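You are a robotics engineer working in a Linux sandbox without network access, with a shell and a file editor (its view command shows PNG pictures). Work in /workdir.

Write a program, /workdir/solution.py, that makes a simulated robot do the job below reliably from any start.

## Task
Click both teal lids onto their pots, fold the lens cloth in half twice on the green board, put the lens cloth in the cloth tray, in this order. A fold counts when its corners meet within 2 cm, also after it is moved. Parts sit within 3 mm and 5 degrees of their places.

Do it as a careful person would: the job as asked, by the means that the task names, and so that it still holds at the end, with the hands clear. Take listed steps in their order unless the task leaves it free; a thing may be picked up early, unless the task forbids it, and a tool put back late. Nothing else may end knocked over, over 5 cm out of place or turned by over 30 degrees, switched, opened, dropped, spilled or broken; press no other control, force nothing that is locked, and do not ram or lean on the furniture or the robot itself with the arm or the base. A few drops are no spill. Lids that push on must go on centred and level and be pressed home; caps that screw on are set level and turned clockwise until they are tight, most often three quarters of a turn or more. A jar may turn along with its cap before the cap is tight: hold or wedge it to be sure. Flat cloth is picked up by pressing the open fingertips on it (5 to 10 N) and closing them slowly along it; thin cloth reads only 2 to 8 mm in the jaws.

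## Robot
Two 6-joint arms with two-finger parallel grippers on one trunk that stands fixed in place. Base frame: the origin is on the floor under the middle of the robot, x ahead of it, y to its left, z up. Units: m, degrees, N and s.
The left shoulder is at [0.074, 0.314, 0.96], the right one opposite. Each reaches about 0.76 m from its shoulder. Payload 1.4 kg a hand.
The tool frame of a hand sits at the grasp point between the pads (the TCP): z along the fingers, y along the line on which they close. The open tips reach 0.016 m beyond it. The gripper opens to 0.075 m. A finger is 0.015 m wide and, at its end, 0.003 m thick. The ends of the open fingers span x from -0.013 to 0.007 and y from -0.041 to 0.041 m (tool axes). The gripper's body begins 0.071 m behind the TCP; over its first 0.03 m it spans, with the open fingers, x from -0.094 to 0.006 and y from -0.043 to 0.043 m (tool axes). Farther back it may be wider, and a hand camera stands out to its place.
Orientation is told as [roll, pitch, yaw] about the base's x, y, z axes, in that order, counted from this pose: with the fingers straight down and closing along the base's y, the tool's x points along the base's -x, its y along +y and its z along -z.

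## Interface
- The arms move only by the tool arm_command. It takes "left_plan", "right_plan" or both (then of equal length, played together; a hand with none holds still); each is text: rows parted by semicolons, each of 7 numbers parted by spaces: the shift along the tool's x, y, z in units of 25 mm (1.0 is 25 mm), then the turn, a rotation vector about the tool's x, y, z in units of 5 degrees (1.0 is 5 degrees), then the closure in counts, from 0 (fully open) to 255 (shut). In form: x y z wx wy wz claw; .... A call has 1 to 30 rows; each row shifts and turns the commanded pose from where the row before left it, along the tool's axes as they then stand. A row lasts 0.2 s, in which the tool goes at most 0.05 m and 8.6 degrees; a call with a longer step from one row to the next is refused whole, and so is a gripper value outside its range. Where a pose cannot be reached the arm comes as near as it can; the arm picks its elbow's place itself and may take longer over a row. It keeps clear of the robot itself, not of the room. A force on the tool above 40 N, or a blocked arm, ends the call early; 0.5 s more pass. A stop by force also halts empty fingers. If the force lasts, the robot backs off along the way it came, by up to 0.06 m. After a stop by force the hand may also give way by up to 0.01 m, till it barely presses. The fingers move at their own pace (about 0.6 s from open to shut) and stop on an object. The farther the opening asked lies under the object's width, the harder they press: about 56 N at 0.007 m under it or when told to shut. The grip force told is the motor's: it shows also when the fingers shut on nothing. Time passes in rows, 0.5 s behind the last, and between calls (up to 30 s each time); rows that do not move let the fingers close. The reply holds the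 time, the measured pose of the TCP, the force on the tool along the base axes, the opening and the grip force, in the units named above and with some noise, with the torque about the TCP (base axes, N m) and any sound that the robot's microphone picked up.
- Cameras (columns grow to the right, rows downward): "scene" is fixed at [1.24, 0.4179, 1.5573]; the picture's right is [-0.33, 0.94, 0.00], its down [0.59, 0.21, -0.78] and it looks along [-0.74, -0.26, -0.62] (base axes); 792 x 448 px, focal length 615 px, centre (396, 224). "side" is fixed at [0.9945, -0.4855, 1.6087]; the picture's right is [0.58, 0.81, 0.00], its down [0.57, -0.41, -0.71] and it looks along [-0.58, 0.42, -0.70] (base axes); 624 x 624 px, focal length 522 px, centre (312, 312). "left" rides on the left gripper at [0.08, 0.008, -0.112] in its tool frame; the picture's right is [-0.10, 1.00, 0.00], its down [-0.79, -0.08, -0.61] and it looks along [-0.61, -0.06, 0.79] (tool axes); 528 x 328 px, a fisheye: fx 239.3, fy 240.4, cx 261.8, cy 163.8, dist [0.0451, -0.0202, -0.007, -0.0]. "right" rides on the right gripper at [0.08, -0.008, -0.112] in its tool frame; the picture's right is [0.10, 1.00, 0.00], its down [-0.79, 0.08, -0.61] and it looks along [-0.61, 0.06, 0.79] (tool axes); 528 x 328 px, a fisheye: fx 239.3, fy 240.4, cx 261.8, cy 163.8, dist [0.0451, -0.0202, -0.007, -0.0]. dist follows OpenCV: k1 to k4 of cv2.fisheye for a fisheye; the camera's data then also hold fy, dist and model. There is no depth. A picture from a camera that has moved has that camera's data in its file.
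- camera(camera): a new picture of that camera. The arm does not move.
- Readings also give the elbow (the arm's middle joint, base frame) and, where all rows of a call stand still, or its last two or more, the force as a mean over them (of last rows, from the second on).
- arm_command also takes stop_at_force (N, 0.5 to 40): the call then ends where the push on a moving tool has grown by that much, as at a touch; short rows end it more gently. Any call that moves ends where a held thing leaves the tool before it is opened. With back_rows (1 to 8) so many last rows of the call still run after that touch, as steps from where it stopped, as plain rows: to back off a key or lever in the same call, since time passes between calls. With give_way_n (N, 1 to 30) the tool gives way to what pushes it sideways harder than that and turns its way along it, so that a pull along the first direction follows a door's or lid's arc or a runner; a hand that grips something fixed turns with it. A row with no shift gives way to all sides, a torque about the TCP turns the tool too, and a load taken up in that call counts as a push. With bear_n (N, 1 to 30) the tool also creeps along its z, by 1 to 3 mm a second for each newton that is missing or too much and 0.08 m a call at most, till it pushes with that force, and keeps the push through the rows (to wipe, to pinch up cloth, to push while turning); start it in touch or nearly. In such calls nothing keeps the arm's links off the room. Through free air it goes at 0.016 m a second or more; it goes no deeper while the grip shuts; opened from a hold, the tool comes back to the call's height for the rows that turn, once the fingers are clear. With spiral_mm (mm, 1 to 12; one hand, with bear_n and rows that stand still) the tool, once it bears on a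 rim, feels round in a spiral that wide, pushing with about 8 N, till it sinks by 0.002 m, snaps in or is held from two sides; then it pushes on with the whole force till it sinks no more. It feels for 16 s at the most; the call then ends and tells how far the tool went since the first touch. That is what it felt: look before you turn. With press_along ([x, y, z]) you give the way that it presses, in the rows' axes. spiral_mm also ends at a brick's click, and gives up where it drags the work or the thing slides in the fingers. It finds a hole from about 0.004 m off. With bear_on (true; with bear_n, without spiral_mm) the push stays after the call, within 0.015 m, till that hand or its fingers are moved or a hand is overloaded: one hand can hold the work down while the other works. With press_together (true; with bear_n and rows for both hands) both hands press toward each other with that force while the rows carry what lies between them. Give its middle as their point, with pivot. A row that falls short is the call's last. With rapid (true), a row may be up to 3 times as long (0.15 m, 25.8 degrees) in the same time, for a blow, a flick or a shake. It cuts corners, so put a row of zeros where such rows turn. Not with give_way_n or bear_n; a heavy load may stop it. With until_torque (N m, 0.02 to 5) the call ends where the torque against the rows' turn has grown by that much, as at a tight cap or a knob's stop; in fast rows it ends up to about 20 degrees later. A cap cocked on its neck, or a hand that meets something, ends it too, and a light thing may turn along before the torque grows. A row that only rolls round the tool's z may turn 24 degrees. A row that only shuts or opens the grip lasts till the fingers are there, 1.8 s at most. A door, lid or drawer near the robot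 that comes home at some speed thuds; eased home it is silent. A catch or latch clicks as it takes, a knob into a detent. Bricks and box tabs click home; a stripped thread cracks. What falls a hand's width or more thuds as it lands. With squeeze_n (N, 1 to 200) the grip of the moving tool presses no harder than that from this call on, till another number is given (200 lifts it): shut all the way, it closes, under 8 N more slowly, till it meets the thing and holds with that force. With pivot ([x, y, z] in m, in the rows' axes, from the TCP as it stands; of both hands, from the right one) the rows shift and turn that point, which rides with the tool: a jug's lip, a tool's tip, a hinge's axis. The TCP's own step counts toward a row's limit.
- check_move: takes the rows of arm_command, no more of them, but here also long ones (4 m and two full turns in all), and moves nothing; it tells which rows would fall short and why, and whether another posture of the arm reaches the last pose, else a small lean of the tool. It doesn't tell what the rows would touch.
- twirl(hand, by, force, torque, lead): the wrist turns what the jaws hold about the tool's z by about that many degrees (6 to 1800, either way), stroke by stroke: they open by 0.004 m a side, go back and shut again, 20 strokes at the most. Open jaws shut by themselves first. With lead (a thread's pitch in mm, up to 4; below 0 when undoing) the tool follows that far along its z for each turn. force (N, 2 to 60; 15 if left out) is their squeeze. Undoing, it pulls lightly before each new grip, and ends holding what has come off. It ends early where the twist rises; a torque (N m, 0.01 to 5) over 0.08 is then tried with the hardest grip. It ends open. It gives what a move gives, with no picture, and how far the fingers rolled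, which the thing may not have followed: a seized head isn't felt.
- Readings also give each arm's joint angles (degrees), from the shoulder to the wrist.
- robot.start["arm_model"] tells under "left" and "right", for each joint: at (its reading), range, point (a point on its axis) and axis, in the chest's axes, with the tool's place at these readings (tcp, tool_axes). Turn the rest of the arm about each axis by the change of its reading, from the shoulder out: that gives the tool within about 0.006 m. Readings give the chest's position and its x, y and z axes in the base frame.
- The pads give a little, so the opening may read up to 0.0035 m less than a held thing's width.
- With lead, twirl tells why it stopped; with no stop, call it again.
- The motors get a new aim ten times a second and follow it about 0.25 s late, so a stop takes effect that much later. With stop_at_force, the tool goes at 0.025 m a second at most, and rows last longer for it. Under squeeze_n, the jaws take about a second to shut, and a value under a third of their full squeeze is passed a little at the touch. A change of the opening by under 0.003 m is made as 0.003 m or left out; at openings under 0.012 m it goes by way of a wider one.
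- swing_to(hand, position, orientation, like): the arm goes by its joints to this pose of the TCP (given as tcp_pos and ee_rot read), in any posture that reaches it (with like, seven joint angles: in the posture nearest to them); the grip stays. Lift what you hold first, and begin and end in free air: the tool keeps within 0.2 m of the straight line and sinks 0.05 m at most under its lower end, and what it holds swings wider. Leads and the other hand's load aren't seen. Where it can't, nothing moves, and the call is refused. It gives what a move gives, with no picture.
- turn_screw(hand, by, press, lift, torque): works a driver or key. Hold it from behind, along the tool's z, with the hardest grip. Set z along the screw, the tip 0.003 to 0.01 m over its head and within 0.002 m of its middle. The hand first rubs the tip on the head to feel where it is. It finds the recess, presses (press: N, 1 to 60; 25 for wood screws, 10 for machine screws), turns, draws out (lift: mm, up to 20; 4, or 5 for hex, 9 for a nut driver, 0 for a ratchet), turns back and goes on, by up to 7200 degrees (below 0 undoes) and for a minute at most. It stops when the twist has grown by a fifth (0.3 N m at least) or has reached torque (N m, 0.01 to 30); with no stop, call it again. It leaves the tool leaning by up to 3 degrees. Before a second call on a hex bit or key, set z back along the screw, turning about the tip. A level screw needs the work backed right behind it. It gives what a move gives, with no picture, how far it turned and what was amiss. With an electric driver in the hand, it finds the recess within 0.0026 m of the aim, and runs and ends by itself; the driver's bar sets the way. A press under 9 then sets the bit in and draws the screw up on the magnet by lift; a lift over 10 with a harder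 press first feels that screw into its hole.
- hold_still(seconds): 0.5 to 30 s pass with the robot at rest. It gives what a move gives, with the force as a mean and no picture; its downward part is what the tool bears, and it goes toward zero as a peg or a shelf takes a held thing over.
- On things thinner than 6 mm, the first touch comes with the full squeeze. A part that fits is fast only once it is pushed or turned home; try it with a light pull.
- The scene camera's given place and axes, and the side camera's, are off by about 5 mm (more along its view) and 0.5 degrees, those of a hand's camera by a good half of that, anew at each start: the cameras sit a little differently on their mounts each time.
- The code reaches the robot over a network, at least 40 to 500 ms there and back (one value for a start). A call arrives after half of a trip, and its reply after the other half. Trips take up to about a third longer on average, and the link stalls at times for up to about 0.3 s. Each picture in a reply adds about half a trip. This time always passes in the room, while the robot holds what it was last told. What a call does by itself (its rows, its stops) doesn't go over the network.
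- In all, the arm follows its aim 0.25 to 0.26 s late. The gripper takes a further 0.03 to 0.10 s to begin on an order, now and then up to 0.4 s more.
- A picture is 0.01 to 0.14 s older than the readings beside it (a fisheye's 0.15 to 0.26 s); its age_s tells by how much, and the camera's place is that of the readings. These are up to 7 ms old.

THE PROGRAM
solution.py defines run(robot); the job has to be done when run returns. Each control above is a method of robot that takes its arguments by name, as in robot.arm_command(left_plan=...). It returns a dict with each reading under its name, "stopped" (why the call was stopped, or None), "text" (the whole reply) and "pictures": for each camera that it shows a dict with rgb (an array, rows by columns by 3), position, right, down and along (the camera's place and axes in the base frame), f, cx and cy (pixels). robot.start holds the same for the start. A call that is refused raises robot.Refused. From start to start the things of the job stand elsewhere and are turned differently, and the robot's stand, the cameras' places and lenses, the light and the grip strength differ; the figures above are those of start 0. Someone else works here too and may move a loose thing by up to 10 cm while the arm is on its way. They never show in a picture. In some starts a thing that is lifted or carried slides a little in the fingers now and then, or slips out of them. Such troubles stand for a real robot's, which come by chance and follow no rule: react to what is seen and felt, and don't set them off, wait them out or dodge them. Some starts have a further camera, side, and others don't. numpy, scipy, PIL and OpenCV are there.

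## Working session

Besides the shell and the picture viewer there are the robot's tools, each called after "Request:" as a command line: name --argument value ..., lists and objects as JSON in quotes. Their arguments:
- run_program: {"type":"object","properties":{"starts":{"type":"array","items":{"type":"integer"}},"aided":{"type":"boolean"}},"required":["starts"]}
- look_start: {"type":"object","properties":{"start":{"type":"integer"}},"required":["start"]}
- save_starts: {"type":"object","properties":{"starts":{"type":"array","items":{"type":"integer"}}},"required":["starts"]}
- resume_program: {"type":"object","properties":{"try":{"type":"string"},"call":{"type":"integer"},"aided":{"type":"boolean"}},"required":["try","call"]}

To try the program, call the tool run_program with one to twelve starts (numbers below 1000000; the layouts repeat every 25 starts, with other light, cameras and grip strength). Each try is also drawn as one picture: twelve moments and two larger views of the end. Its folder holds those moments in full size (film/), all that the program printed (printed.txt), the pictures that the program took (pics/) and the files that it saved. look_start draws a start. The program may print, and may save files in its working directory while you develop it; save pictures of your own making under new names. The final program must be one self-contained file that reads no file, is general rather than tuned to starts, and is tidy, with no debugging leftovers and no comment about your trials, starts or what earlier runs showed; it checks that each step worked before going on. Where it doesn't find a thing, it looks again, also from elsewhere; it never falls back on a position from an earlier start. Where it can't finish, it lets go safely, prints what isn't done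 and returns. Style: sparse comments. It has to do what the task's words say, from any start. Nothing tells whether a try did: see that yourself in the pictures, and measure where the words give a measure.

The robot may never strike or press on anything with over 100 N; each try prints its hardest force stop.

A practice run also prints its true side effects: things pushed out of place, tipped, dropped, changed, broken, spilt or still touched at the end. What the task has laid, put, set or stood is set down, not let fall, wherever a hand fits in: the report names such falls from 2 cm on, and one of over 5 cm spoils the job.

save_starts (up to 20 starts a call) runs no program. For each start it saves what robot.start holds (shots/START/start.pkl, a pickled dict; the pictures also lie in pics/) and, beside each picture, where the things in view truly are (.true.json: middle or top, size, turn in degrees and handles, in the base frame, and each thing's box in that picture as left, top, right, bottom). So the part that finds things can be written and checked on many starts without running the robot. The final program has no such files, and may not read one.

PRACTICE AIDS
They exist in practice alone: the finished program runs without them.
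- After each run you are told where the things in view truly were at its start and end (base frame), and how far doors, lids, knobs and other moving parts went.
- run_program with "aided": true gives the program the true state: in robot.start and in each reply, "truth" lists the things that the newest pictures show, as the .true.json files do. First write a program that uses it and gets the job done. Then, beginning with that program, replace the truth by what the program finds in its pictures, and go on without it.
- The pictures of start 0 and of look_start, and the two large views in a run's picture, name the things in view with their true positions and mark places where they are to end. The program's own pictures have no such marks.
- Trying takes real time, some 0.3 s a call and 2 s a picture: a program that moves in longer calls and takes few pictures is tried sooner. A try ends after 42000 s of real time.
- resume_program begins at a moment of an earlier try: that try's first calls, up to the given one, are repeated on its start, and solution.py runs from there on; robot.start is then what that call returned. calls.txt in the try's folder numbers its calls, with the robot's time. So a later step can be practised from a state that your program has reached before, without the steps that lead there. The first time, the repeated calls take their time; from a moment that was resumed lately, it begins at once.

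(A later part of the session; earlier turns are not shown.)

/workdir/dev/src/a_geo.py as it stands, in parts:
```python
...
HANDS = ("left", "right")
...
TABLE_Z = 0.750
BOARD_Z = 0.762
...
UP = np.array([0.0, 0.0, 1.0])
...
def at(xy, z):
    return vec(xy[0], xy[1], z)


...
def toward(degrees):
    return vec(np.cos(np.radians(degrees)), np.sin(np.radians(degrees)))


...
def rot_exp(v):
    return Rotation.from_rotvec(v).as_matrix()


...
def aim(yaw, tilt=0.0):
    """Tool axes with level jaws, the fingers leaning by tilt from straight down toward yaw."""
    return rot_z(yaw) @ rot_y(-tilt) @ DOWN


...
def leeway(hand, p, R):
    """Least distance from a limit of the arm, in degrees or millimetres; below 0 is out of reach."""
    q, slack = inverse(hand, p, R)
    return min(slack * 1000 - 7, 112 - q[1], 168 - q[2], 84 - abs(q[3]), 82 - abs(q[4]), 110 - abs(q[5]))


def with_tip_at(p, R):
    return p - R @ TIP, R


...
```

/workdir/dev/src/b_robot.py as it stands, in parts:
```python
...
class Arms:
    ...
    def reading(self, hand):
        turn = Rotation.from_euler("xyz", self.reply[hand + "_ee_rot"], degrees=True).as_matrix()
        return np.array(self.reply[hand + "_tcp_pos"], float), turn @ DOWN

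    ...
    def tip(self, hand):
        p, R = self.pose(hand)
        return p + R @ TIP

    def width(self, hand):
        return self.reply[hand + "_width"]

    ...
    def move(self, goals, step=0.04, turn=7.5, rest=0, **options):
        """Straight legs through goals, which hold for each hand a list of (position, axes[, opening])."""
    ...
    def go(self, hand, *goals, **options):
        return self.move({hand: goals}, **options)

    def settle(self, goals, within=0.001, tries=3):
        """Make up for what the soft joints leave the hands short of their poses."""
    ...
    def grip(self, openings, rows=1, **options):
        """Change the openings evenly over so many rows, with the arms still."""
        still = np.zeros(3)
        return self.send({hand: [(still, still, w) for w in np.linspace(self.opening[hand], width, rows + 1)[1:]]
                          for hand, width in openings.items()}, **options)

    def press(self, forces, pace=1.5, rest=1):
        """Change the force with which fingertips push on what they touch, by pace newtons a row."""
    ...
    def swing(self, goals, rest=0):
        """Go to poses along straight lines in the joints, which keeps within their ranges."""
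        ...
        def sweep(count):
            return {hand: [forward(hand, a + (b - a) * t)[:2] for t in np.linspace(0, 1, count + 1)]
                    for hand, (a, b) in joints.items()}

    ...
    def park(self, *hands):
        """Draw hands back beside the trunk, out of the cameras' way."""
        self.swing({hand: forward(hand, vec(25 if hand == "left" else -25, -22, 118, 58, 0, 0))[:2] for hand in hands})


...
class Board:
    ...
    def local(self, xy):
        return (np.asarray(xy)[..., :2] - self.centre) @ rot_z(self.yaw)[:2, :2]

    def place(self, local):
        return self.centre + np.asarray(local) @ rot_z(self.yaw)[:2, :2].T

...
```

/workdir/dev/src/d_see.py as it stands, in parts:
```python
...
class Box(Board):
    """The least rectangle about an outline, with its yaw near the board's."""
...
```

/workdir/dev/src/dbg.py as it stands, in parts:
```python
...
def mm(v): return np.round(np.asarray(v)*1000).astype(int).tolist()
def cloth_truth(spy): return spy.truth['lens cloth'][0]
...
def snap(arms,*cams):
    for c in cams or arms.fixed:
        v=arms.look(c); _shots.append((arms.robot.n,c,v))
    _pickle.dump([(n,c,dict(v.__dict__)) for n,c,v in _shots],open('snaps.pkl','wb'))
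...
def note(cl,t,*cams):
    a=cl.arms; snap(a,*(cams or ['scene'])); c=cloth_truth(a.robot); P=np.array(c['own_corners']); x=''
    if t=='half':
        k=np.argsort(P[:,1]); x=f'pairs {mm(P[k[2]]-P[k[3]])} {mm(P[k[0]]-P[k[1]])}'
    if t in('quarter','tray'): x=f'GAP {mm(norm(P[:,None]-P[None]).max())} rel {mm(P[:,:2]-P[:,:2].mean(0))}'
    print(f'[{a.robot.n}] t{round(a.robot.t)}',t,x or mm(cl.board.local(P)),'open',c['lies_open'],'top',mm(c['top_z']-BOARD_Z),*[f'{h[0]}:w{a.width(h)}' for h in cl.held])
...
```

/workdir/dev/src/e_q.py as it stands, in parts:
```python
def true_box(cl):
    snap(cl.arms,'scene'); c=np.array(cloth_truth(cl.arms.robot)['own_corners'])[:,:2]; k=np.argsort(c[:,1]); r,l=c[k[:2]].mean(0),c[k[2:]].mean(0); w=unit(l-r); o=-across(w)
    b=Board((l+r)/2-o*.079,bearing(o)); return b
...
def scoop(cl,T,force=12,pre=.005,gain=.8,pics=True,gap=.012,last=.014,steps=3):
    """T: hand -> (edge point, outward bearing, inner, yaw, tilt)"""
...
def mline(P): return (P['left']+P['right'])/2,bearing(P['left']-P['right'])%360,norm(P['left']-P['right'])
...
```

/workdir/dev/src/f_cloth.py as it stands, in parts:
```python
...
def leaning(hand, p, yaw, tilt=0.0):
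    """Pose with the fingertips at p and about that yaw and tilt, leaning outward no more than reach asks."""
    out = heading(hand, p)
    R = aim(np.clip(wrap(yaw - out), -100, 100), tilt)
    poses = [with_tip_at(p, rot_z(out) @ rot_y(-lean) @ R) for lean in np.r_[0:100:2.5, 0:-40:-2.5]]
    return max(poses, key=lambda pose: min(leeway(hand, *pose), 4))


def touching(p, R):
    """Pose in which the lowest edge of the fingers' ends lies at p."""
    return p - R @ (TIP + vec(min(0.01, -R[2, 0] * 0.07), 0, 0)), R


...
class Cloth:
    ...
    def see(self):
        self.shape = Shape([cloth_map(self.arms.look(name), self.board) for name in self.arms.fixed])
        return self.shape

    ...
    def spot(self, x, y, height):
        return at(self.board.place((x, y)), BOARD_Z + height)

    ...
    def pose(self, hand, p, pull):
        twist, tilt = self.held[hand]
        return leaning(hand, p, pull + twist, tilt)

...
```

View /workdir/dev/s1.png

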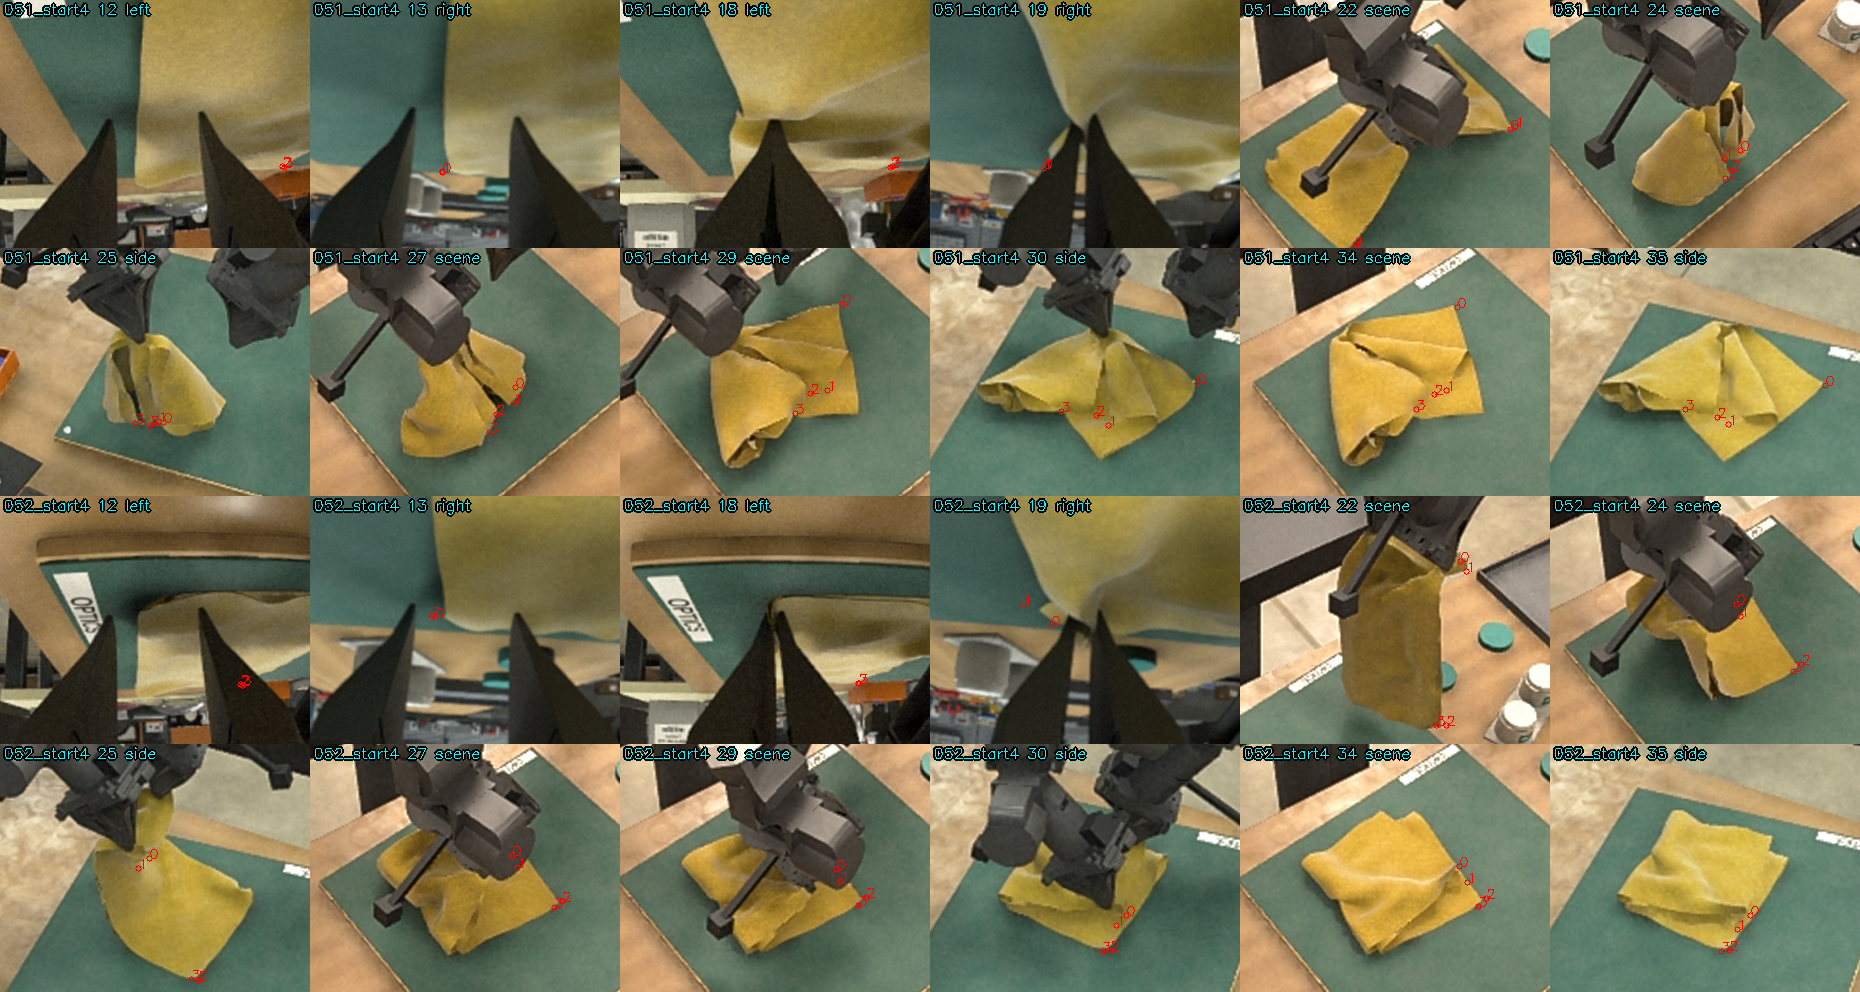

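```bash
cd /workdir/dev; cat >> src/e_q.py <<'E'
def seen_box(cl):
    S=cl.see(); b=Box(S.rim,cl.board.yaw); print('box',mm(2*b.half),'at',mm(cl.board.local(b.centre)),'yaw',round(b.yaw-cl.board.yaw,1),'fill',round(S.area/4/b.half.prod(),2)); return b
def rehang(cl,h='right',side=1,go=1,end=.1,inner=.034,tilt=15,H=.18,x=-.05,shake=0,opening=.03,roll=0,pics=1):
    arms=cl.arms; b=seen_box(cl); yaw=cl.board.yaw
    P=scoop(cl,{h:(b.place((0,side*(b.half[1]-.003))),b.yaw+90*side,inner,b.yaw,tilt)},gap=.016,pics=False)[h]
    L=lambda p,r=0:(lambda q,Q:with_tip_at(p,Q@q[1]))(leaning(h,p,yaw,tilt),rot_exp(at(toward(yaw),0)*np.radians(-go*r))); far=end-go*1.3*H; Y=at(toward(b.yaw+90),0)*side
    arms.go(h,L(P+.04*UP-.01*Y),L(P+.11*UP-.05*Y),L(P+(H+.02)*UP-.08*Y),L(cl.spot(x,far,H+.02)),*[L(cl.spot(x,far+d,H+.02)) for d in(.04,0,.04,0)*shake],L(cl.spot(x,far,H)),step=.035,rest=3)
    if pics: snap(arms,'scene','side')
    for ts in((.25,.5),(.75,1)):
        arms.go(h,*[L(cl.spot(x,far+(end-far)*t,H+(.012-H)*t),roll*t) for t in ts],step=.03,rest=1)
        if pics: snap(arms,'scene')
    arms.grip({h:opening}); arms.go(h,L(cl.spot(x,end+go*.015,.02),roll),L(cl.spot(x,end+go*.02,.09),roll),step=.02); arms.park(h); note(cl,'quarter','scene','side')
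E
./x 'rehang(cl,side=1,go=-1,end=-.08); rehang(cl,side=-1,go=1,end=.09); seen_box(cl)'
```

```text
built
```

Request:
resume_program --try "047_start4" --call 115 --aided true

```text
start 4: the program ran to its end; ended at 267 s after 57 calls; force stops 0; side effects: none; picture: runs/053_start4/film.png
truly, at the start (base frame, m): lens pad holder middle [0.509, 0.213, 0.774], turned 112.0 degrees; teal lid middle [0.382, 0.276, 0.756], turned -100.0 degrees; teal lid middle [0.393, 0.153, 0.756], turned -74.0 degrees; lens cloth middle [0.418, -0.41, 0.772], its own corners [[0.516, -0.393, 0.751], [0.463, -0.47, 0.752], [0.437, -0.455, 0.792], [0.312, -0.302, 0.751]], 30% lying open; green board top [0.468, -0.102, 0.762], turned -84.0 degrees; cloth tray top [0.385, 0.45, 0.754], turned -92.0 degrees; cloth tray middle [0.385, 0.45, 0.76], turned -92.0 degrees; green board middle [0.468, -0.102, 0.756], turned -84.0 degrees; memory chip middle [0.604, 0.594, 0.757], turned -90.0 degrees; microchip middle [0.604, 0.646, 0.757], turned -90.0 degrees
truly, at the end (base frame, m): lens pad holder middle [0.509, 0.213, 0.774], turned 112.0 degrees; teal lid middle [0.382, 0.276, 0.756], turned -100.0 degrees; teal lid middle [0.393, 0.153, 0.756], turned -74.0 degrees; lens cloth middle [0.405, -0.118, 0.778], its own corners [[0.38, -0.119, 0.763], [0.48, -0.175, 0.777], [0.483, -0.126, 0.763], [0.418, -0.129, 0.763]], 21% lying open; green board top [0.468, -0.102, 0.762], turned -84.0 degrees; cloth tray top [0.385, 0.45, 0.754], turned -92.0 degrees; cloth tray middle [0.385, 0.45, 0.76], turned -92.0 degrees; antistatic bag middle [0.33, -0.66, 0.761], turned -100.0 degrees; relay middle [0.599, -0.396, 0.765], turned -82.0 degrees; antistatic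 bag middle [0.5, -0.635, 0.77], turned -78.0 degrees; terminal block middle [0.607, -0.438, 0.76], turned -82.0 degrees; capacitor middle [0.614, -0.479, 0.77], turned -82.0 degrees; open parts tray middle [0.625, -0.435, 0.767], turned -82.0 degrees; green board middle [0.468, -0.102, 0.756], turned -84.0 degrees; relay middle [0.635, -0.391, 0.765], turned -82.0 degrees; terminal block middle [0.639, -0.433, 0.76], turned -82.0 degrees
box [174, 168] at [-66, -107] yaw -5.0 fill 0.93
leeway {'right': 60} edge 8 [15] scoop [[0, 0, 4], 'stop'] [(7, 0.0027)]
[28] t229 quarter GAP 45 rel [[-11, 25], [-4, -1], [10, -13], [6, -10]] open 0.25 top 34
box [170, 189] at [-61, -12] yaw 4.9 fill 0.85
leeway {'right': 57} edge -2 [42] scoop [[-2, 1, 3]] [(10, 0.0041)]
[55] t266 quarter GAP 115 rel [[-60, 18], [40, -38], [43, 11], [-22, 8]] open 0.21 top 47
box [158, 173] at [-66, 7] yaw 3.8 fill 0.81
```

```bash
cd /workdir/dev; tail -2 ../runs/047_start4/calls.txt | cut -c1-100; rm -f s1.png; python3 z.py 053 6 310 .36
```

```text
114 191.3 s camera
115 191.4 s camera
```

View /workdir/dev/s1.png

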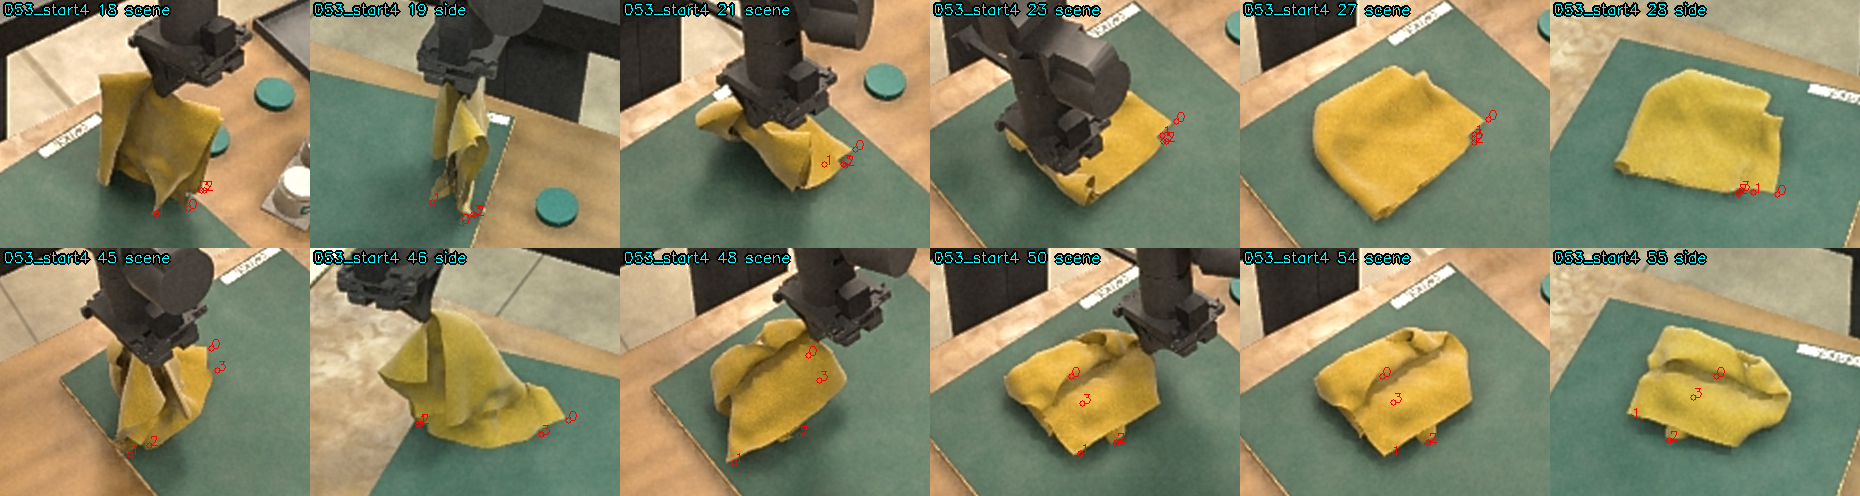

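```bash
cd /workdir/dev; cat >> src/e_q.py <<'E'
def ridge(cl,h,xy,yaw,tilt,width=.045,force=10):
    arms=cl.arms; R=aim(yaw,tilt); ab=lambda r:touching(at(xy,BOARD_Z+r),R)
    arms.swing({h:(*ab(.09),width)}); arms.go(h,ab(.02),rest=1); arms.settle({h:ab(.016)},.0015,2); arms.go(h,ab(.003),step=.008)
    for rows in(5,1,1):
        arms.press({h:-force*UP},pace=2)
        if not arms.grip({h:0.},rows,squeeze_n=200): break
    arms.press({h:0},pace=4,rest=0); print('ridge',mm(arms.pose(h)[0]-ab(0)[0]),arms.width(h)); arms.asked[h]=arms.reading(h); return at(arms.tip(h),BOARD_Z)
def mid2(cl,turn=-90,twist=0,off=0,inner=.036,inset=.008,pull=.006,H=.18,lw=.045):
    arms=cl.arms; b=true_box(cl)
    P=scoop(cl,{'right':(b.place((.079,off)),b.yaw,inner,b.yaw+88,38)},pics=False); P['left']=ridge(cl,'left',b.place((inset-.079,off)),b.yaw,30,lw); snap(arms,'left')
    m,w,span=mline(P); span+=pull
    def V(pts,**k):
        G={h:[leaning(h,p+s*at(toward(w+turn*t),0)*span/2,b.yaw+(turn*t if s>0 else 88+twist*t),30 if s>0 else 38) for p,t in pts] for h,s in(('left',1),('right',-1))}
        arms.move(G,**{'step':.03,**k})
    D=at(toward(w+turn-90)*(-1 if turn<-45 else 1),0)*(1 if turn>-45 else -1); D=at(toward(b.yaw+(180 if turn<-45 else 90)),0)
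    end=cl.spot(-.13,0,.012) if turn<-45 else m+D*.13+.012*UP; top=end-D*1.3*H+UP*(H-.012)
    V([(m+.04*UP,0),(m+.11*UP,0),(m+.19*UP,0)],rest=1); snap(arms,'scene')
    V([(m+.19*UP+(top-m-.19*UP)*t,t) for t in(.25,.5,.75,1)],rest=3); snap(arms,'scene','side')
    for ts in((.25,.5),(.75,1)): V([(top+(end-top)*t,1) for t in ts],rest=1); snap(arms,'scene')
    note(cl,'quarter','side'); arms.grip({h:.03 for h in P}); V([(end+D*.02+z*UP,1) for z in(.015,.09)],step=.02); arms.park(*HANDS); note(cl,'quarter','scene','side'); seen_box(cl)
E
./x 'mid2(cl)'
```

```text
built
```

Request:
resume_program --try "041_start4" --call 80 --aided true

```text
start 4: the program ran to its end; ended at 208 s after 39 calls; force stops 0; side effects: none; picture: runs/054_start4/film.png
truly, at the start (base frame, m): lens pad holder middle [0.509, 0.213, 0.774], turned 112.0 degrees; teal lid middle [0.382, 0.276, 0.756], turned -100.0 degrees; teal lid middle [0.393, 0.153, 0.756], turned -74.0 degrees; lens cloth middle [0.418, -0.41, 0.772], its own corners [[0.516, -0.393, 0.751], [0.463, -0.47, 0.752], [0.437, -0.455, 0.792], [0.312, -0.302, 0.751]], 30% lying open; green board top [0.468, -0.102, 0.762], turned -84.0 degrees; cloth tray top [0.385, 0.45, 0.754], turned -92.0 degrees; cloth tray middle [0.385, 0.45, 0.76], turned -92.0 degrees; green board middle [0.468, -0.102, 0.756], turned -84.0 degrees; memory chip middle [0.604, 0.594, 0.757], turned -90.0 degrees; microchip middle [0.604, 0.646, 0.757], turned -90.0 degrees
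truly, at the end (base frame, m): lens pad holder middle [0.509, 0.213, 0.774], turned 112.0 degrees; teal lid middle [0.382, 0.276, 0.756], turned -100.0 degrees; teal lid middle [0.393, 0.153, 0.756], turned -74.0 degrees; lens cloth middle [0.383, -0.162, 0.779], its own corners [[0.407, -0.144, 0.785], [0.422, -0.132, 0.777], [0.432, -0.182, 0.771], [0.433, -0.182, 0.778]], 21% lying open; green board top [0.468, -0.102, 0.762], turned -84.0 degrees; cloth tray top [0.385, 0.45, 0.754], turned -92.0 degrees; cloth tray middle [0.385, 0.45, 0.76], turned -92.0 degrees; antistatic bag middle [0.33, -0.66, 0.761], turned -100.0 degrees; relay middle [0.599, -0.396, 0.765], turned -82.0 degrees; terminal block middle [0.607, -0.438, 0.76], turned -82.0 degrees; antistatic bag middle [0.5, -0.635, 0.77], turned -78.0 degrees; capacitor middle [0.614, -0.479, 0.77], turned -82.0 degrees; green board middle [0.468, -0.102, 0.756], turned -84.0 degrees; open parts tray middle [0.625, -0.435, 0.767], turned -82.0 degrees; relay middle [0.635, -0.391, 0.765], turned -82.0 degrees; terminal block middle [0.639, -0.433, 0.76], turned -82.0 degrees
leeway {'right': 37} edge 0 [14] scoop [[-2, 0, 1]] [(2, 0.0041)]
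ridge [57, 41, 150] 0.0
[32] t200 quarter GAP 58 rel [[-1, 27], [-4, 28], [2, -27], [4, -28]] open 0.18 top 55
[37] t207 quarter GAP 51 rel [[-17, 16], [-2, 28], [9, -22], [10, -22]] open 0.21 top 56
box [144, 225] at [-117, -38] yaw -0.7 fill 0.67
```

```bash
cd /workdir/dev; ./x 'mid2(cl,turn=0,off=-.015)'
```

```text
built
```

Request:
resume_program --try "041_start4" --call 80 --aided true

```text
start 4: the program ran to its end; ended at 204 s after 39 calls; force stops 0; side effects: none; picture: runs/055_start4/film.png
truly, at the start (base frame, m): lens pad holder middle [0.509, 0.213, 0.774], turned 112.0 degrees; teal lid middle [0.382, 0.276, 0.756], turned -100.0 degrees; teal lid middle [0.393, 0.153, 0.756], turned -74.0 degrees; lens cloth middle [0.418, -0.41, 0.772], its own corners [[0.516, -0.393, 0.751], [0.463, -0.47, 0.752], [0.437, -0.455, 0.792], [0.312, -0.302, 0.751]], 30% lying open; green board top [0.468, -0.102, 0.762], turned -84.0 degrees; cloth tray top [0.385, 0.45, 0.754], turned -92.0 degrees; cloth tray middle [0.385, 0.45, 0.76], turned -92.0 degrees; green board middle [0.468, -0.102, 0.756], turned -84.0 degrees; memory chip middle [0.604, 0.594, 0.757], turned -90.0 degrees; microchip middle [0.604, 0.646, 0.757], turned -90.0 degrees
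truly, at the end (base frame, m): lens pad holder middle [0.509, 0.213, 0.774], turned 112.0 degrees; teal lid middle [0.382, 0.276, 0.756], turned -100.0 degrees; teal lid middle [0.393, 0.153, 0.756], turned -74.0 degrees; lens cloth middle [0.417, -0.109, 0.765], its own corners [[0.474, 0.053, 0.763], [0.476, 0.048, 0.763], [0.499, -0.26, 0.763], [0.51, -0.248, 0.763]], 49% lying open; green board top [0.468, -0.102, 0.762], turned -84.0 degrees; cloth tray top [0.385, 0.45, 0.754], turned -92.0 degrees; cloth tray middle [0.385, 0.45, 0.76], turned -92.0 degrees; antistatic bag middle [0.33, -0.66, 0.761], turned -100.0 degrees; relay middle [0.599, -0.396, 0.765], turned -82.0 degrees; terminal block middle [0.607, -0.438, 0.76], turned -82.0 degrees; antistatic bag middle [0.5, -0.635, 0.77], turned -78.0 degrees; capacitor middle [0.614, -0.479, 0.77], turned -82.0 degrees; open parts tray middle [0.625, -0.435, 0.767], turned -82.0 degrees; relay middle [0.635, -0.391, 0.765], turned -82.0 degrees; green board middle [0.468, -0.102, 0.756], turned -84.0 degrees; terminal block middle [0.639, -0.433, 0.76], turned -82.0 degrees
leeway {'right': 35} edge 0 [14] scoop [[0, -1, 2]] [(-1, 0.0048)]
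ridge [60, 43, 153] 0.0
  STOP 25 stopped in row 1 (left hand): the arm was blocked (arm near the other arm); the commanded  [0.0, 0.0041]
[32] t195 quarter GAP 299 rel [[-10, 147], [-12, 148], [10, -150], [11, -146]] open 0.45 top 37
[37] t203 quarter GAP 314 rel [[-16, 155], [-14, 150], [9, -158], [20, -146]] open 0.49 top 17
box [170, 326] at [-57, -2] yaw 0.7 fill 0.95
```

```bash
cd /workdir/dev; rm -f s1.png; PX=260 LAST=9 python3 z.py 054,055 6 310 .36
```

```text
(no output)
```

View /workdir/dev/s1.png

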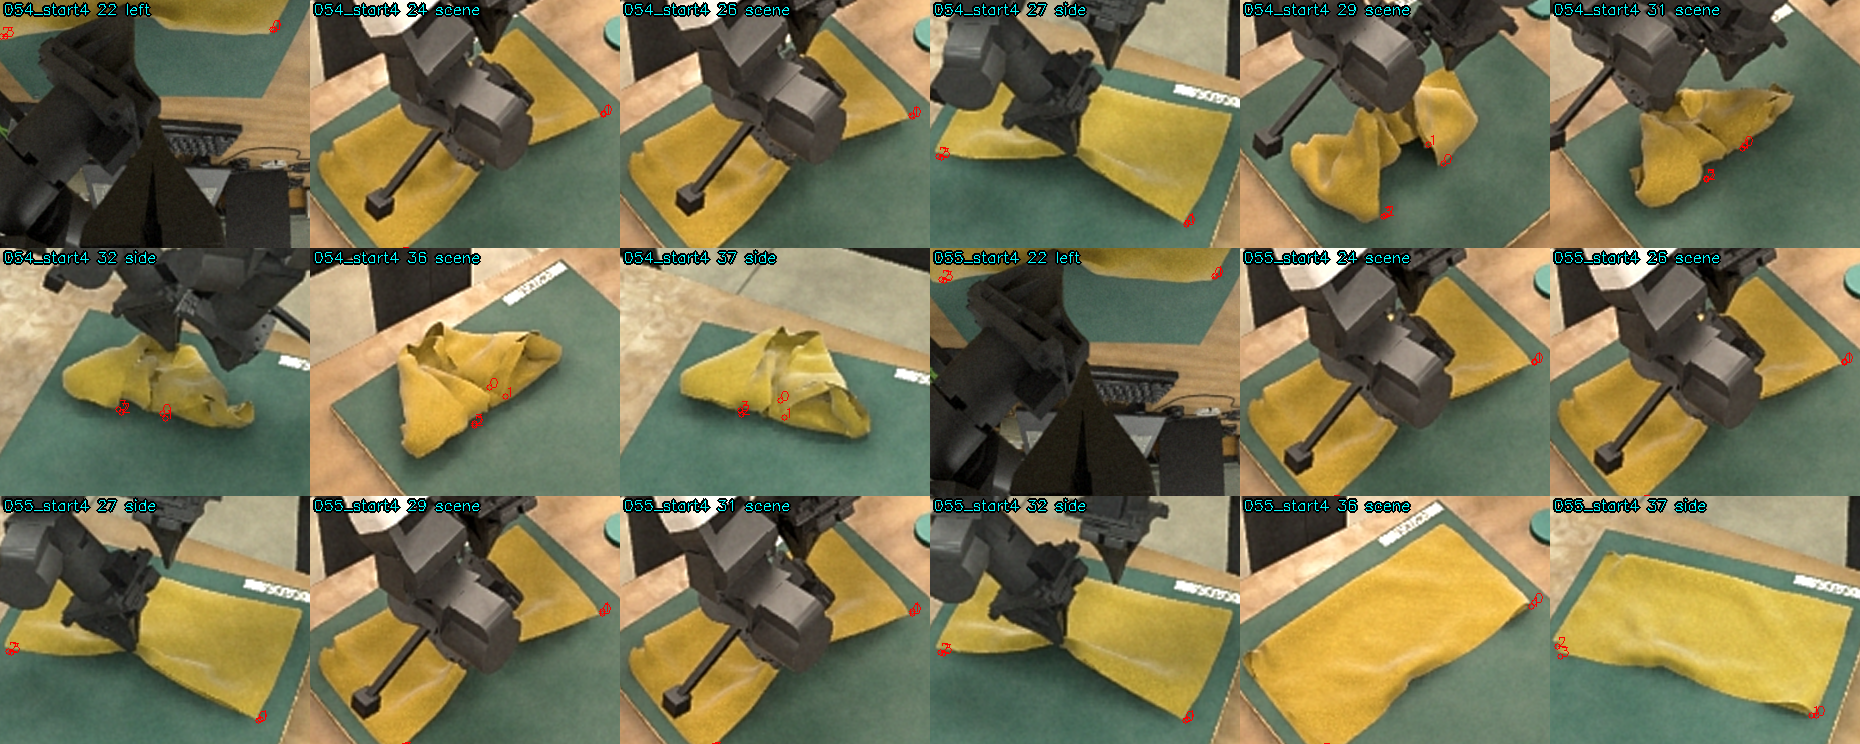

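```bash
cd /workdir/dev; cat >> src/e_q.py <<'E'
def rl(h,p,yaw,roll,tilt):
    Q=rot_exp(at(toward(yaw),0)*np.radians(roll))
    return max((with_tip_at(p,Q@aim(yaw,t)) for t in np.arange(tilt,60,2.5)),key=lambda q:min(leeway(h,*q),4))
def flip3(cl,h='right',end=1,x=.035,high=.12,tilt=15,land=.03,roll=45,inner=.036,low=.014,sweep=(.02,-.045)):
    arms=cl.arms; b=true_box(cl); X,Y=at(toward(b.yaw),0),at(toward(b.yaw+90),0)*end
    P=scoop(cl,{h:(b.place((x,.158*end)),b.yaw+90*end,inner,b.yaw,tilt)},pics=False)[h]; G=at(b.place((x,(land-.158)*end)),BOARD_Z+low)
    arc=[rl(h,P+(G-P)*(1-np.cos(a))/2+UP*high*np.sin(a),b.yaw,end*roll*a/np.pi,tilt) for a in np.radians(np.arange(22.5,181,22.5))]
    for i in(0,2,4,6): arms.go(h,*arc[i:i+2],step=.025,rest=1); snap(arms,'scene')
    arms.settle({h:arc[-1]},.002,2); note(cl,'quarter','side'); arms.grip({h:.012}); p,R=arc[-1]; d=sweep[0]*X+sweep[1]*Y
    arms.go(h,(p+d,R),(p+d+.07*UP,R),step=.01); arms.park(h); note(cl,'quarter','scene','side'); seen_box(cl)
def slay1(cl,h='right',x=.02,tilt=15,inner=.036,land=.032):
    arms=cl.arms; b=true_box(cl); X,Y=at(toward(b.yaw),0),at(toward(b.yaw+90),0)
    m=scoop(cl,{h:(b.place((x,.158)),b.yaw+90,inner,b.yaw,tilt)},pics=False)[h]; Q=lambda y,z,x=0:rl(h,m+y*Y+z*UP+x*X,b.yaw,0,tilt)
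    arms.go(h,Q(-.01,.05),Q(-.05,.17),Q(-.06,.32),Q(.04,.32),Q(.04,.295),step=.03,rest=3); snap(arms,'scene')
    arms.go(h,Q(-.04,.255),Q(-.12,.195),Q(-.17,.135),step=.03,rest=2); snap(arms,'scene','side')
    c=np.array(cloth_truth(arms.robot)['own_corners']); c=c[np.argsort(c[:,2])[:2]]; ye=((c-m)@Y).mean()-land; xe=((c-m)@X).mean()-.079+x; print('free end',mm(b.local(c)))
    arms.go(h,Q(ye-.09,.125,xe),Q(ye-.02,.09,xe),Q(ye+.02,.06,xe),step=.025,rest=1); snap(arms,'scene'); arms.go(h,Q(ye+.015,.035,xe),Q(ye,.014,xe),rest=1,step=.012); arms.settle({h:Q(ye,.014,xe)},.002,2)
    note(cl,'quarter','scene'); arms.go(h,(*Q(ye+.02,.016,xe),.05),step=.007,rest=2); arms.go(h,Q(ye+.02,.09,xe),step=.02); arms.park(h); note(cl,'quarter','scene','side'); seen_box(cl)
E
./x 'flip3(cl)'
```

```text
built
```

Request:
resume_program --try "041_start4" --call 80 --aided true

```text
start 4: the program ran to its end; ended at 192 s after 31 calls; force stops 0; side effects: none; picture: runs/056_start4/film.png
truly, at the start (base frame, m): lens pad holder middle [0.509, 0.213, 0.774], turned 112.0 degrees; teal lid middle [0.382, 0.276, 0.756], turned -100.0 degrees; teal lid middle [0.393, 0.153, 0.756], turned -74.0 degrees; lens cloth middle [0.418, -0.41, 0.772], its own corners [[0.516, -0.393, 0.751], [0.463, -0.47, 0.752], [0.437, -0.455, 0.792], [0.312, -0.302, 0.751]], 30% lying open; green board top [0.468, -0.102, 0.762], turned -84.0 degrees; cloth tray top [0.385, 0.45, 0.754], turned -92.0 degrees; cloth tray middle [0.385, 0.45, 0.76], turned -92.0 degrees; green board middle [0.468, -0.102, 0.756], turned -84.0 degrees; memory chip middle [0.604, 0.594, 0.757], turned -90.0 degrees; microchip middle [0.604, 0.646, 0.757], turned -90.0 degrees
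truly, at the end (base frame, m): lens pad holder middle [0.509, 0.213, 0.774], turned 112.0 degrees; teal lid middle [0.382, 0.276, 0.756], turned -100.0 degrees; teal lid middle [0.393, 0.153, 0.756], turned -74.0 degrees; lens cloth middle [0.434, -0.21, 0.769], its own corners [[0.499, -0.263, 0.779], [0.48, -0.256, 0.791], [0.498, -0.265, 0.763], [0.499, -0.275, 0.762]], 23% lying open; green board top [0.468, -0.102, 0.762], turned -84.0 degrees; cloth tray top [0.385, 0.45, 0.754], turned -92.0 degrees; cloth tray middle [0.385, 0.45, 0.76], turned -92.0 degrees; antistatic bag middle [0.33, -0.66, 0.761], turned -100.0 degrees; relay middle [0.599, -0.396, 0.765], turned -82.0 degrees; antistatic bag middle [0.5, -0.635, 0.77], turned -78.0 degrees; terminal block middle [0.607, -0.438, 0.76], turned -82.0 degrees; capacitor middle [0.614, -0.479, 0.77], turned -82.0 degrees; open parts tray middle [0.625, -0.435, 0.767], turned -82.0 degrees; relay middle [0.635, -0.391, 0.765], turned -82.0 degrees; green board middle [0.468, -0.102, 0.756], turned -84.0 degrees; terminal block middle [0.639, -0.433, 0.76], turned -82.0 degrees
leeway {'right': 36} edge 0 [13] scoop [[-1, 0, 5]] [(0, 0.002)]
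[24] t185 quarter GAP 65 rel [[-2, 13], [-19, 31], [9, -23], [10, -20]] open 0.23 top 33
[29] t191 quarter GAP 40 rel [[5, 2], [-14, 9], [4, 0], [5, -10]] open 0.23 top 32
box [170, 159] at [-49, -105] yaw -1.8 fill 0.88
```

```bash
cd /workdir/dev; ./x 'slay1(cl)'
```

```text
built
```

Request:
resume_program --try "041_start4" --call 80 --aided true

```text
start 4: the program ran to its end; ended at 200 s after 33 calls; force stops 0; side effects: none; picture: runs/057_start4/film.png
truly, at the start (base frame, m): lens pad holder middle [0.509, 0.213, 0.774], turned 112.0 degrees; teal lid middle [0.382, 0.276, 0.756], turned -100.0 degrees; teal lid middle [0.393, 0.153, 0.756], turned -74.0 degrees; lens cloth middle [0.418, -0.41, 0.772], its own corners [[0.516, -0.393, 0.751], [0.463, -0.47, 0.752], [0.437, -0.455, 0.792], [0.312, -0.302, 0.751]], 30% lying open; green board top [0.468, -0.102, 0.762], turned -84.0 degrees; cloth tray top [0.385, 0.45, 0.754], turned -92.0 degrees; cloth tray middle [0.385, 0.45, 0.76], turned -92.0 degrees; green board middle [0.468, -0.102, 0.756], turned -84.0 degrees; memory chip middle [0.604, 0.594, 0.757], turned -90.0 degrees; microchip middle [0.604, 0.646, 0.757], turned -90.0 degrees
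truly, at the end (base frame, m): lens pad holder middle [0.509, 0.213, 0.774], turned 112.0 degrees; teal lid middle [0.382, 0.276, 0.756], turned -100.0 degrees; teal lid middle [0.393, 0.153, 0.756], turned -74.0 degrees; lens cloth middle [0.407, -0.028, 0.772], its own corners [[0.463, -0.013, 0.769], [0.336, 0.019, 0.776], [0.466, -0.078, 0.763], [0.485, 0.072, 0.773]], 24% lying open; green board top [0.468, -0.102, 0.762], turned -84.0 degrees; cloth tray top [0.385, 0.45, 0.754], turned -92.0 degrees; cloth tray middle [0.385, 0.45, 0.76], turned -92.0 degrees; antistatic bag middle [0.33, -0.66, 0.761], turned -100.0 degrees; relay middle [0.599, -0.396, 0.765], turned -82.0 degrees; antistatic bag middle [0.5, -0.635, 0.77], turned -78.0 degrees; terminal block middle [0.607, -0.438, 0.76], turned -82.0 degrees; capacitor middle [0.614, -0.479, 0.77], turned -82.0 degrees; open parts tray middle [0.625, -0.435, 0.767], turned -82.0 degrees; relay middle [0.635, -0.391, 0.765], turned -82.0 degrees; green board middle [0.468, -0.102, 0.756], turned -84.0 degrees; terminal block middle [0.639, -0.433, 0.76], turned -82.0 degrees
leeway {'right': 39} edge 1 [14] scoop [[-2, 1, 5], 'stop'] [(5, 0.002)]
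free end [[60, 30], [92, 172]]
[26] t192 quarter GAP 159 rel [[19, -9], [-98, 18], [29, -76], [51, 66]] open 0.23 top 41
[31] t199 quarter GAP 163 rel [[26, -13], [-101, 19], [29, -78], [47, 72]] open 0.24 top 36
box [176, 198] at [-58, 86] yaw -5.0 fill 0.75
```

```bash
cd /workdir/dev; ./x 'direct(cl,inner=.036,linner=.03,near=.02,land=.012,pull=.006)'
```

```text
built
```

Request:
resume_program --try "041_start4" --call 80 --aided true

```text
start 4: the program ran to its end; ended at 204 s after 34 calls; force stops 0; side effects: none; picture: runs/058_start4/film.png
truly, at the start (base frame, m): lens pad holder middle [0.509, 0.213, 0.774], turned 112.0 degrees; teal lid middle [0.382, 0.276, 0.756], turned -100.0 degrees; teal lid middle [0.393, 0.153, 0.756], turned -74.0 degrees; lens cloth middle [0.418, -0.41, 0.772], its own corners [[0.516, -0.393, 0.751], [0.463, -0.47, 0.752], [0.437, -0.455, 0.792], [0.312, -0.302, 0.751]], 30% lying open; green board top [0.468, -0.102, 0.762], turned -84.0 degrees; cloth tray top [0.385, 0.45, 0.754], turned -92.0 degrees; cloth tray middle [0.385, 0.45, 0.76], turned -92.0 degrees; green board middle [0.468, -0.102, 0.756], turned -84.0 degrees; memory chip middle [0.604, 0.594, 0.757], turned -90.0 degrees; microchip middle [0.604, 0.646, 0.757], turned -90.0 degrees
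truly, at the end (base frame, m): lens pad holder middle [0.509, 0.213, 0.774], turned 112.0 degrees; teal lid middle [0.382, 0.276, 0.756], turned -100.0 degrees; teal lid middle [0.393, 0.153, 0.756], turned -74.0 degrees; lens cloth middle [0.415, -0.226, 0.768], its own corners [[0.483, -0.27, 0.777], [0.33, -0.178, 0.768], [0.497, -0.265, 0.763], [0.497, -0.259, 0.764]], 24% lying open; green board top [0.468, -0.102, 0.762], turned -84.0 degrees; cloth tray top [0.385, 0.45, 0.754], turned -92.0 degrees; cloth tray middle [0.385, 0.45, 0.76], turned -92.0 degrees; antistatic bag middle [0.33, -0.66, 0.761], turned -100.0 degrees; relay middle [0.599, -0.396, 0.765], turned -82.0 degrees; antistatic bag middle [0.5, -0.635, 0.77], turned -78.0 degrees; terminal block middle [0.607, -0.438, 0.76], turned -82.0 degrees; capacitor middle [0.614, -0.479, 0.77], turned -82.0 degrees; open parts tray middle [0.625, -0.435, 0.767], turned -82.0 degrees; relay middle [0.635, -0.391, 0.765], turned -82.0 degrees; green board middle [0.468, -0.102, 0.756], turned -84.0 degrees; terminal block middle [0.639, -0.433, 0.76], turned -82.0 degrees
leeway {'left': 38, 'right': 50} edge -1 edge -3 [17] scoop [[1, 1, 2], [0, 0, 5]] [(6, 0.0037), (-4, 0.0017)]
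[29] t190 quarter GAP 186 rel [[16, 0], [-107, 68], [46, -37], [46, -30]] open 0.2 top 23
[34] t204 quarter GAP 188 rel [[31, -27], [-122, 65], [45, -22], [45, -16]] open 0.24 top 38
```

```bash
cd /workdir/dev; rm -f s1.png; PX=260 LAST=7 python3 z.py 056,057,058 7 280 .34
```

```text
(no output)
```

View /workdir/dev/s1.png

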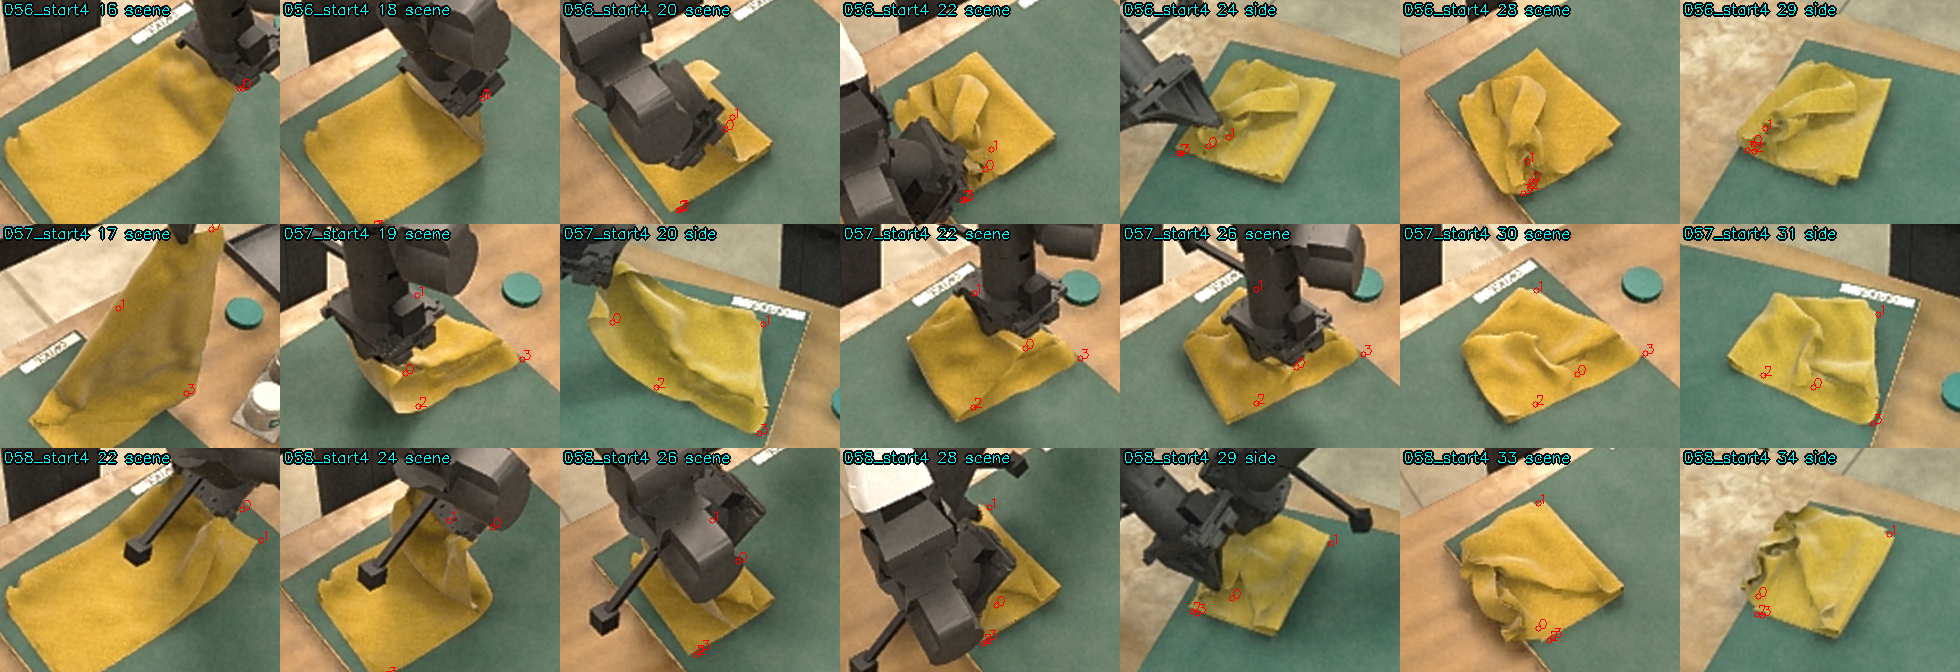

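```bash
cd /workdir/dev; python3 - <<'E'
import json
for l in open('/workdir/runs/046_start4/log.jsonl'):
    d=json.loads(l)
    if d['n'] in (21,40): print([t for t in d['truth'] if t['name']=='lens cloth'][0]['own_corners'])
E
cat >> src/e_q.py <<'E'
def faces(cl,b,roll=56,w=.024,x=0,path=((.005,.001),(.009,.008),(.011,.016),(.022,.018)),pics=True):
    arms=cl.arms; h='right'; yaw=b.yaw; Y=at(toward(yaw+90),0); c=Y*np.cos(np.radians(roll))+UP*np.sin(np.radians(roll))
    E=at(b.place((x,-.158)),TABLE_Z); print('overhang',mm(-.18-cl.board.local(E)[1]))
    low=lambda y,z,w=w:rl(h,E+Y*y+UP*(z+.0025)+c*w/2,yaw,roll,0)
    def say(t,g): print(f'[{arms.robot.n}]',t,'off',mm(arms.pose(h)[0]-g[0]),'w',arms.width(h),end=' | '); pics and snap(arms,h)
    arms.swing({h:(*low(-.025,.09),w)}); arms.go(h,low(-.012,.012),step=.025,rest=1); arms.settle({h:low(-.012,.012)})
    arms.go(h,low(-.012,-.007),step=.005,rest=1); g=low(-.012,0); say('touch',g); dz=arms.pose(h)[0][2]-g[0][2]; E=E+UP*dz
    arms.go(h,low(-.01,.004),step=.01); arms.settle({h:low(-.008,.001)})
    for p in path: arms.go(h,low(*p),step=.005,rest=1); arms.settle({h:low(*p)},.0015,1); say('in',low(*p))
    y,z=path[-1]; arms.go(h,(*low(y,z,.013),.013),(*low(y,z,0),0),step=.004,rest=3,squeeze_n=200); say('shut',low(y,z,0)); print()
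    return E+Y*y+UP*(z+.0025-dz)
def flip(cl,b,P,roll=56,end_roll=-45,x=0,land=.018,low=.014,high=.135,stops=(2,4,6,8)):
    arms=cl.arms; h='right'; G=at(b.place((x,.158-land)),BOARD_Z+low); Y=at(toward(b.yaw+90),0)
    arc=[rl(h,P+(G-P)*(1-np.cos(a))/2+UP*high*np.sin(a),b.yaw,np.clip(90-np.degrees(a),end_roll,roll),0) for a in np.radians(np.arange(22.5,181,22.5))]
    for i,j in zip((0,)+stops,stops): arms.go(h,*arc[i:j],step=.025,rest=1); snap(arms,'scene')
    arms.settle({h:arc[-1]},.002,2); note(cl,'quarter','side'); arms.grip({h:.014}); p,R=arc[-1]
    arms.go(h,(p+.03*Y+.012*UP,R),(p+.04*Y+.07*UP,R),step=.012); arms.park(h); note(cl,'quarter','scene','side'); seen_box(cl)
E
./x 'b=true_box(cl); flip(cl,b,faces(cl,b))'
```

```text
[[0.469, 0.013, 0.763], [0.456, -0.006, 0.763], [0.493, -0.297, 0.751], [0.494, -0.296, 0.752]]
[[0.469, 0.013, 0.763], [0.456, -0.006, 0.763], [0.492, -0.297, 0.751], [0.491, -0.296, 0.753]]
built
```

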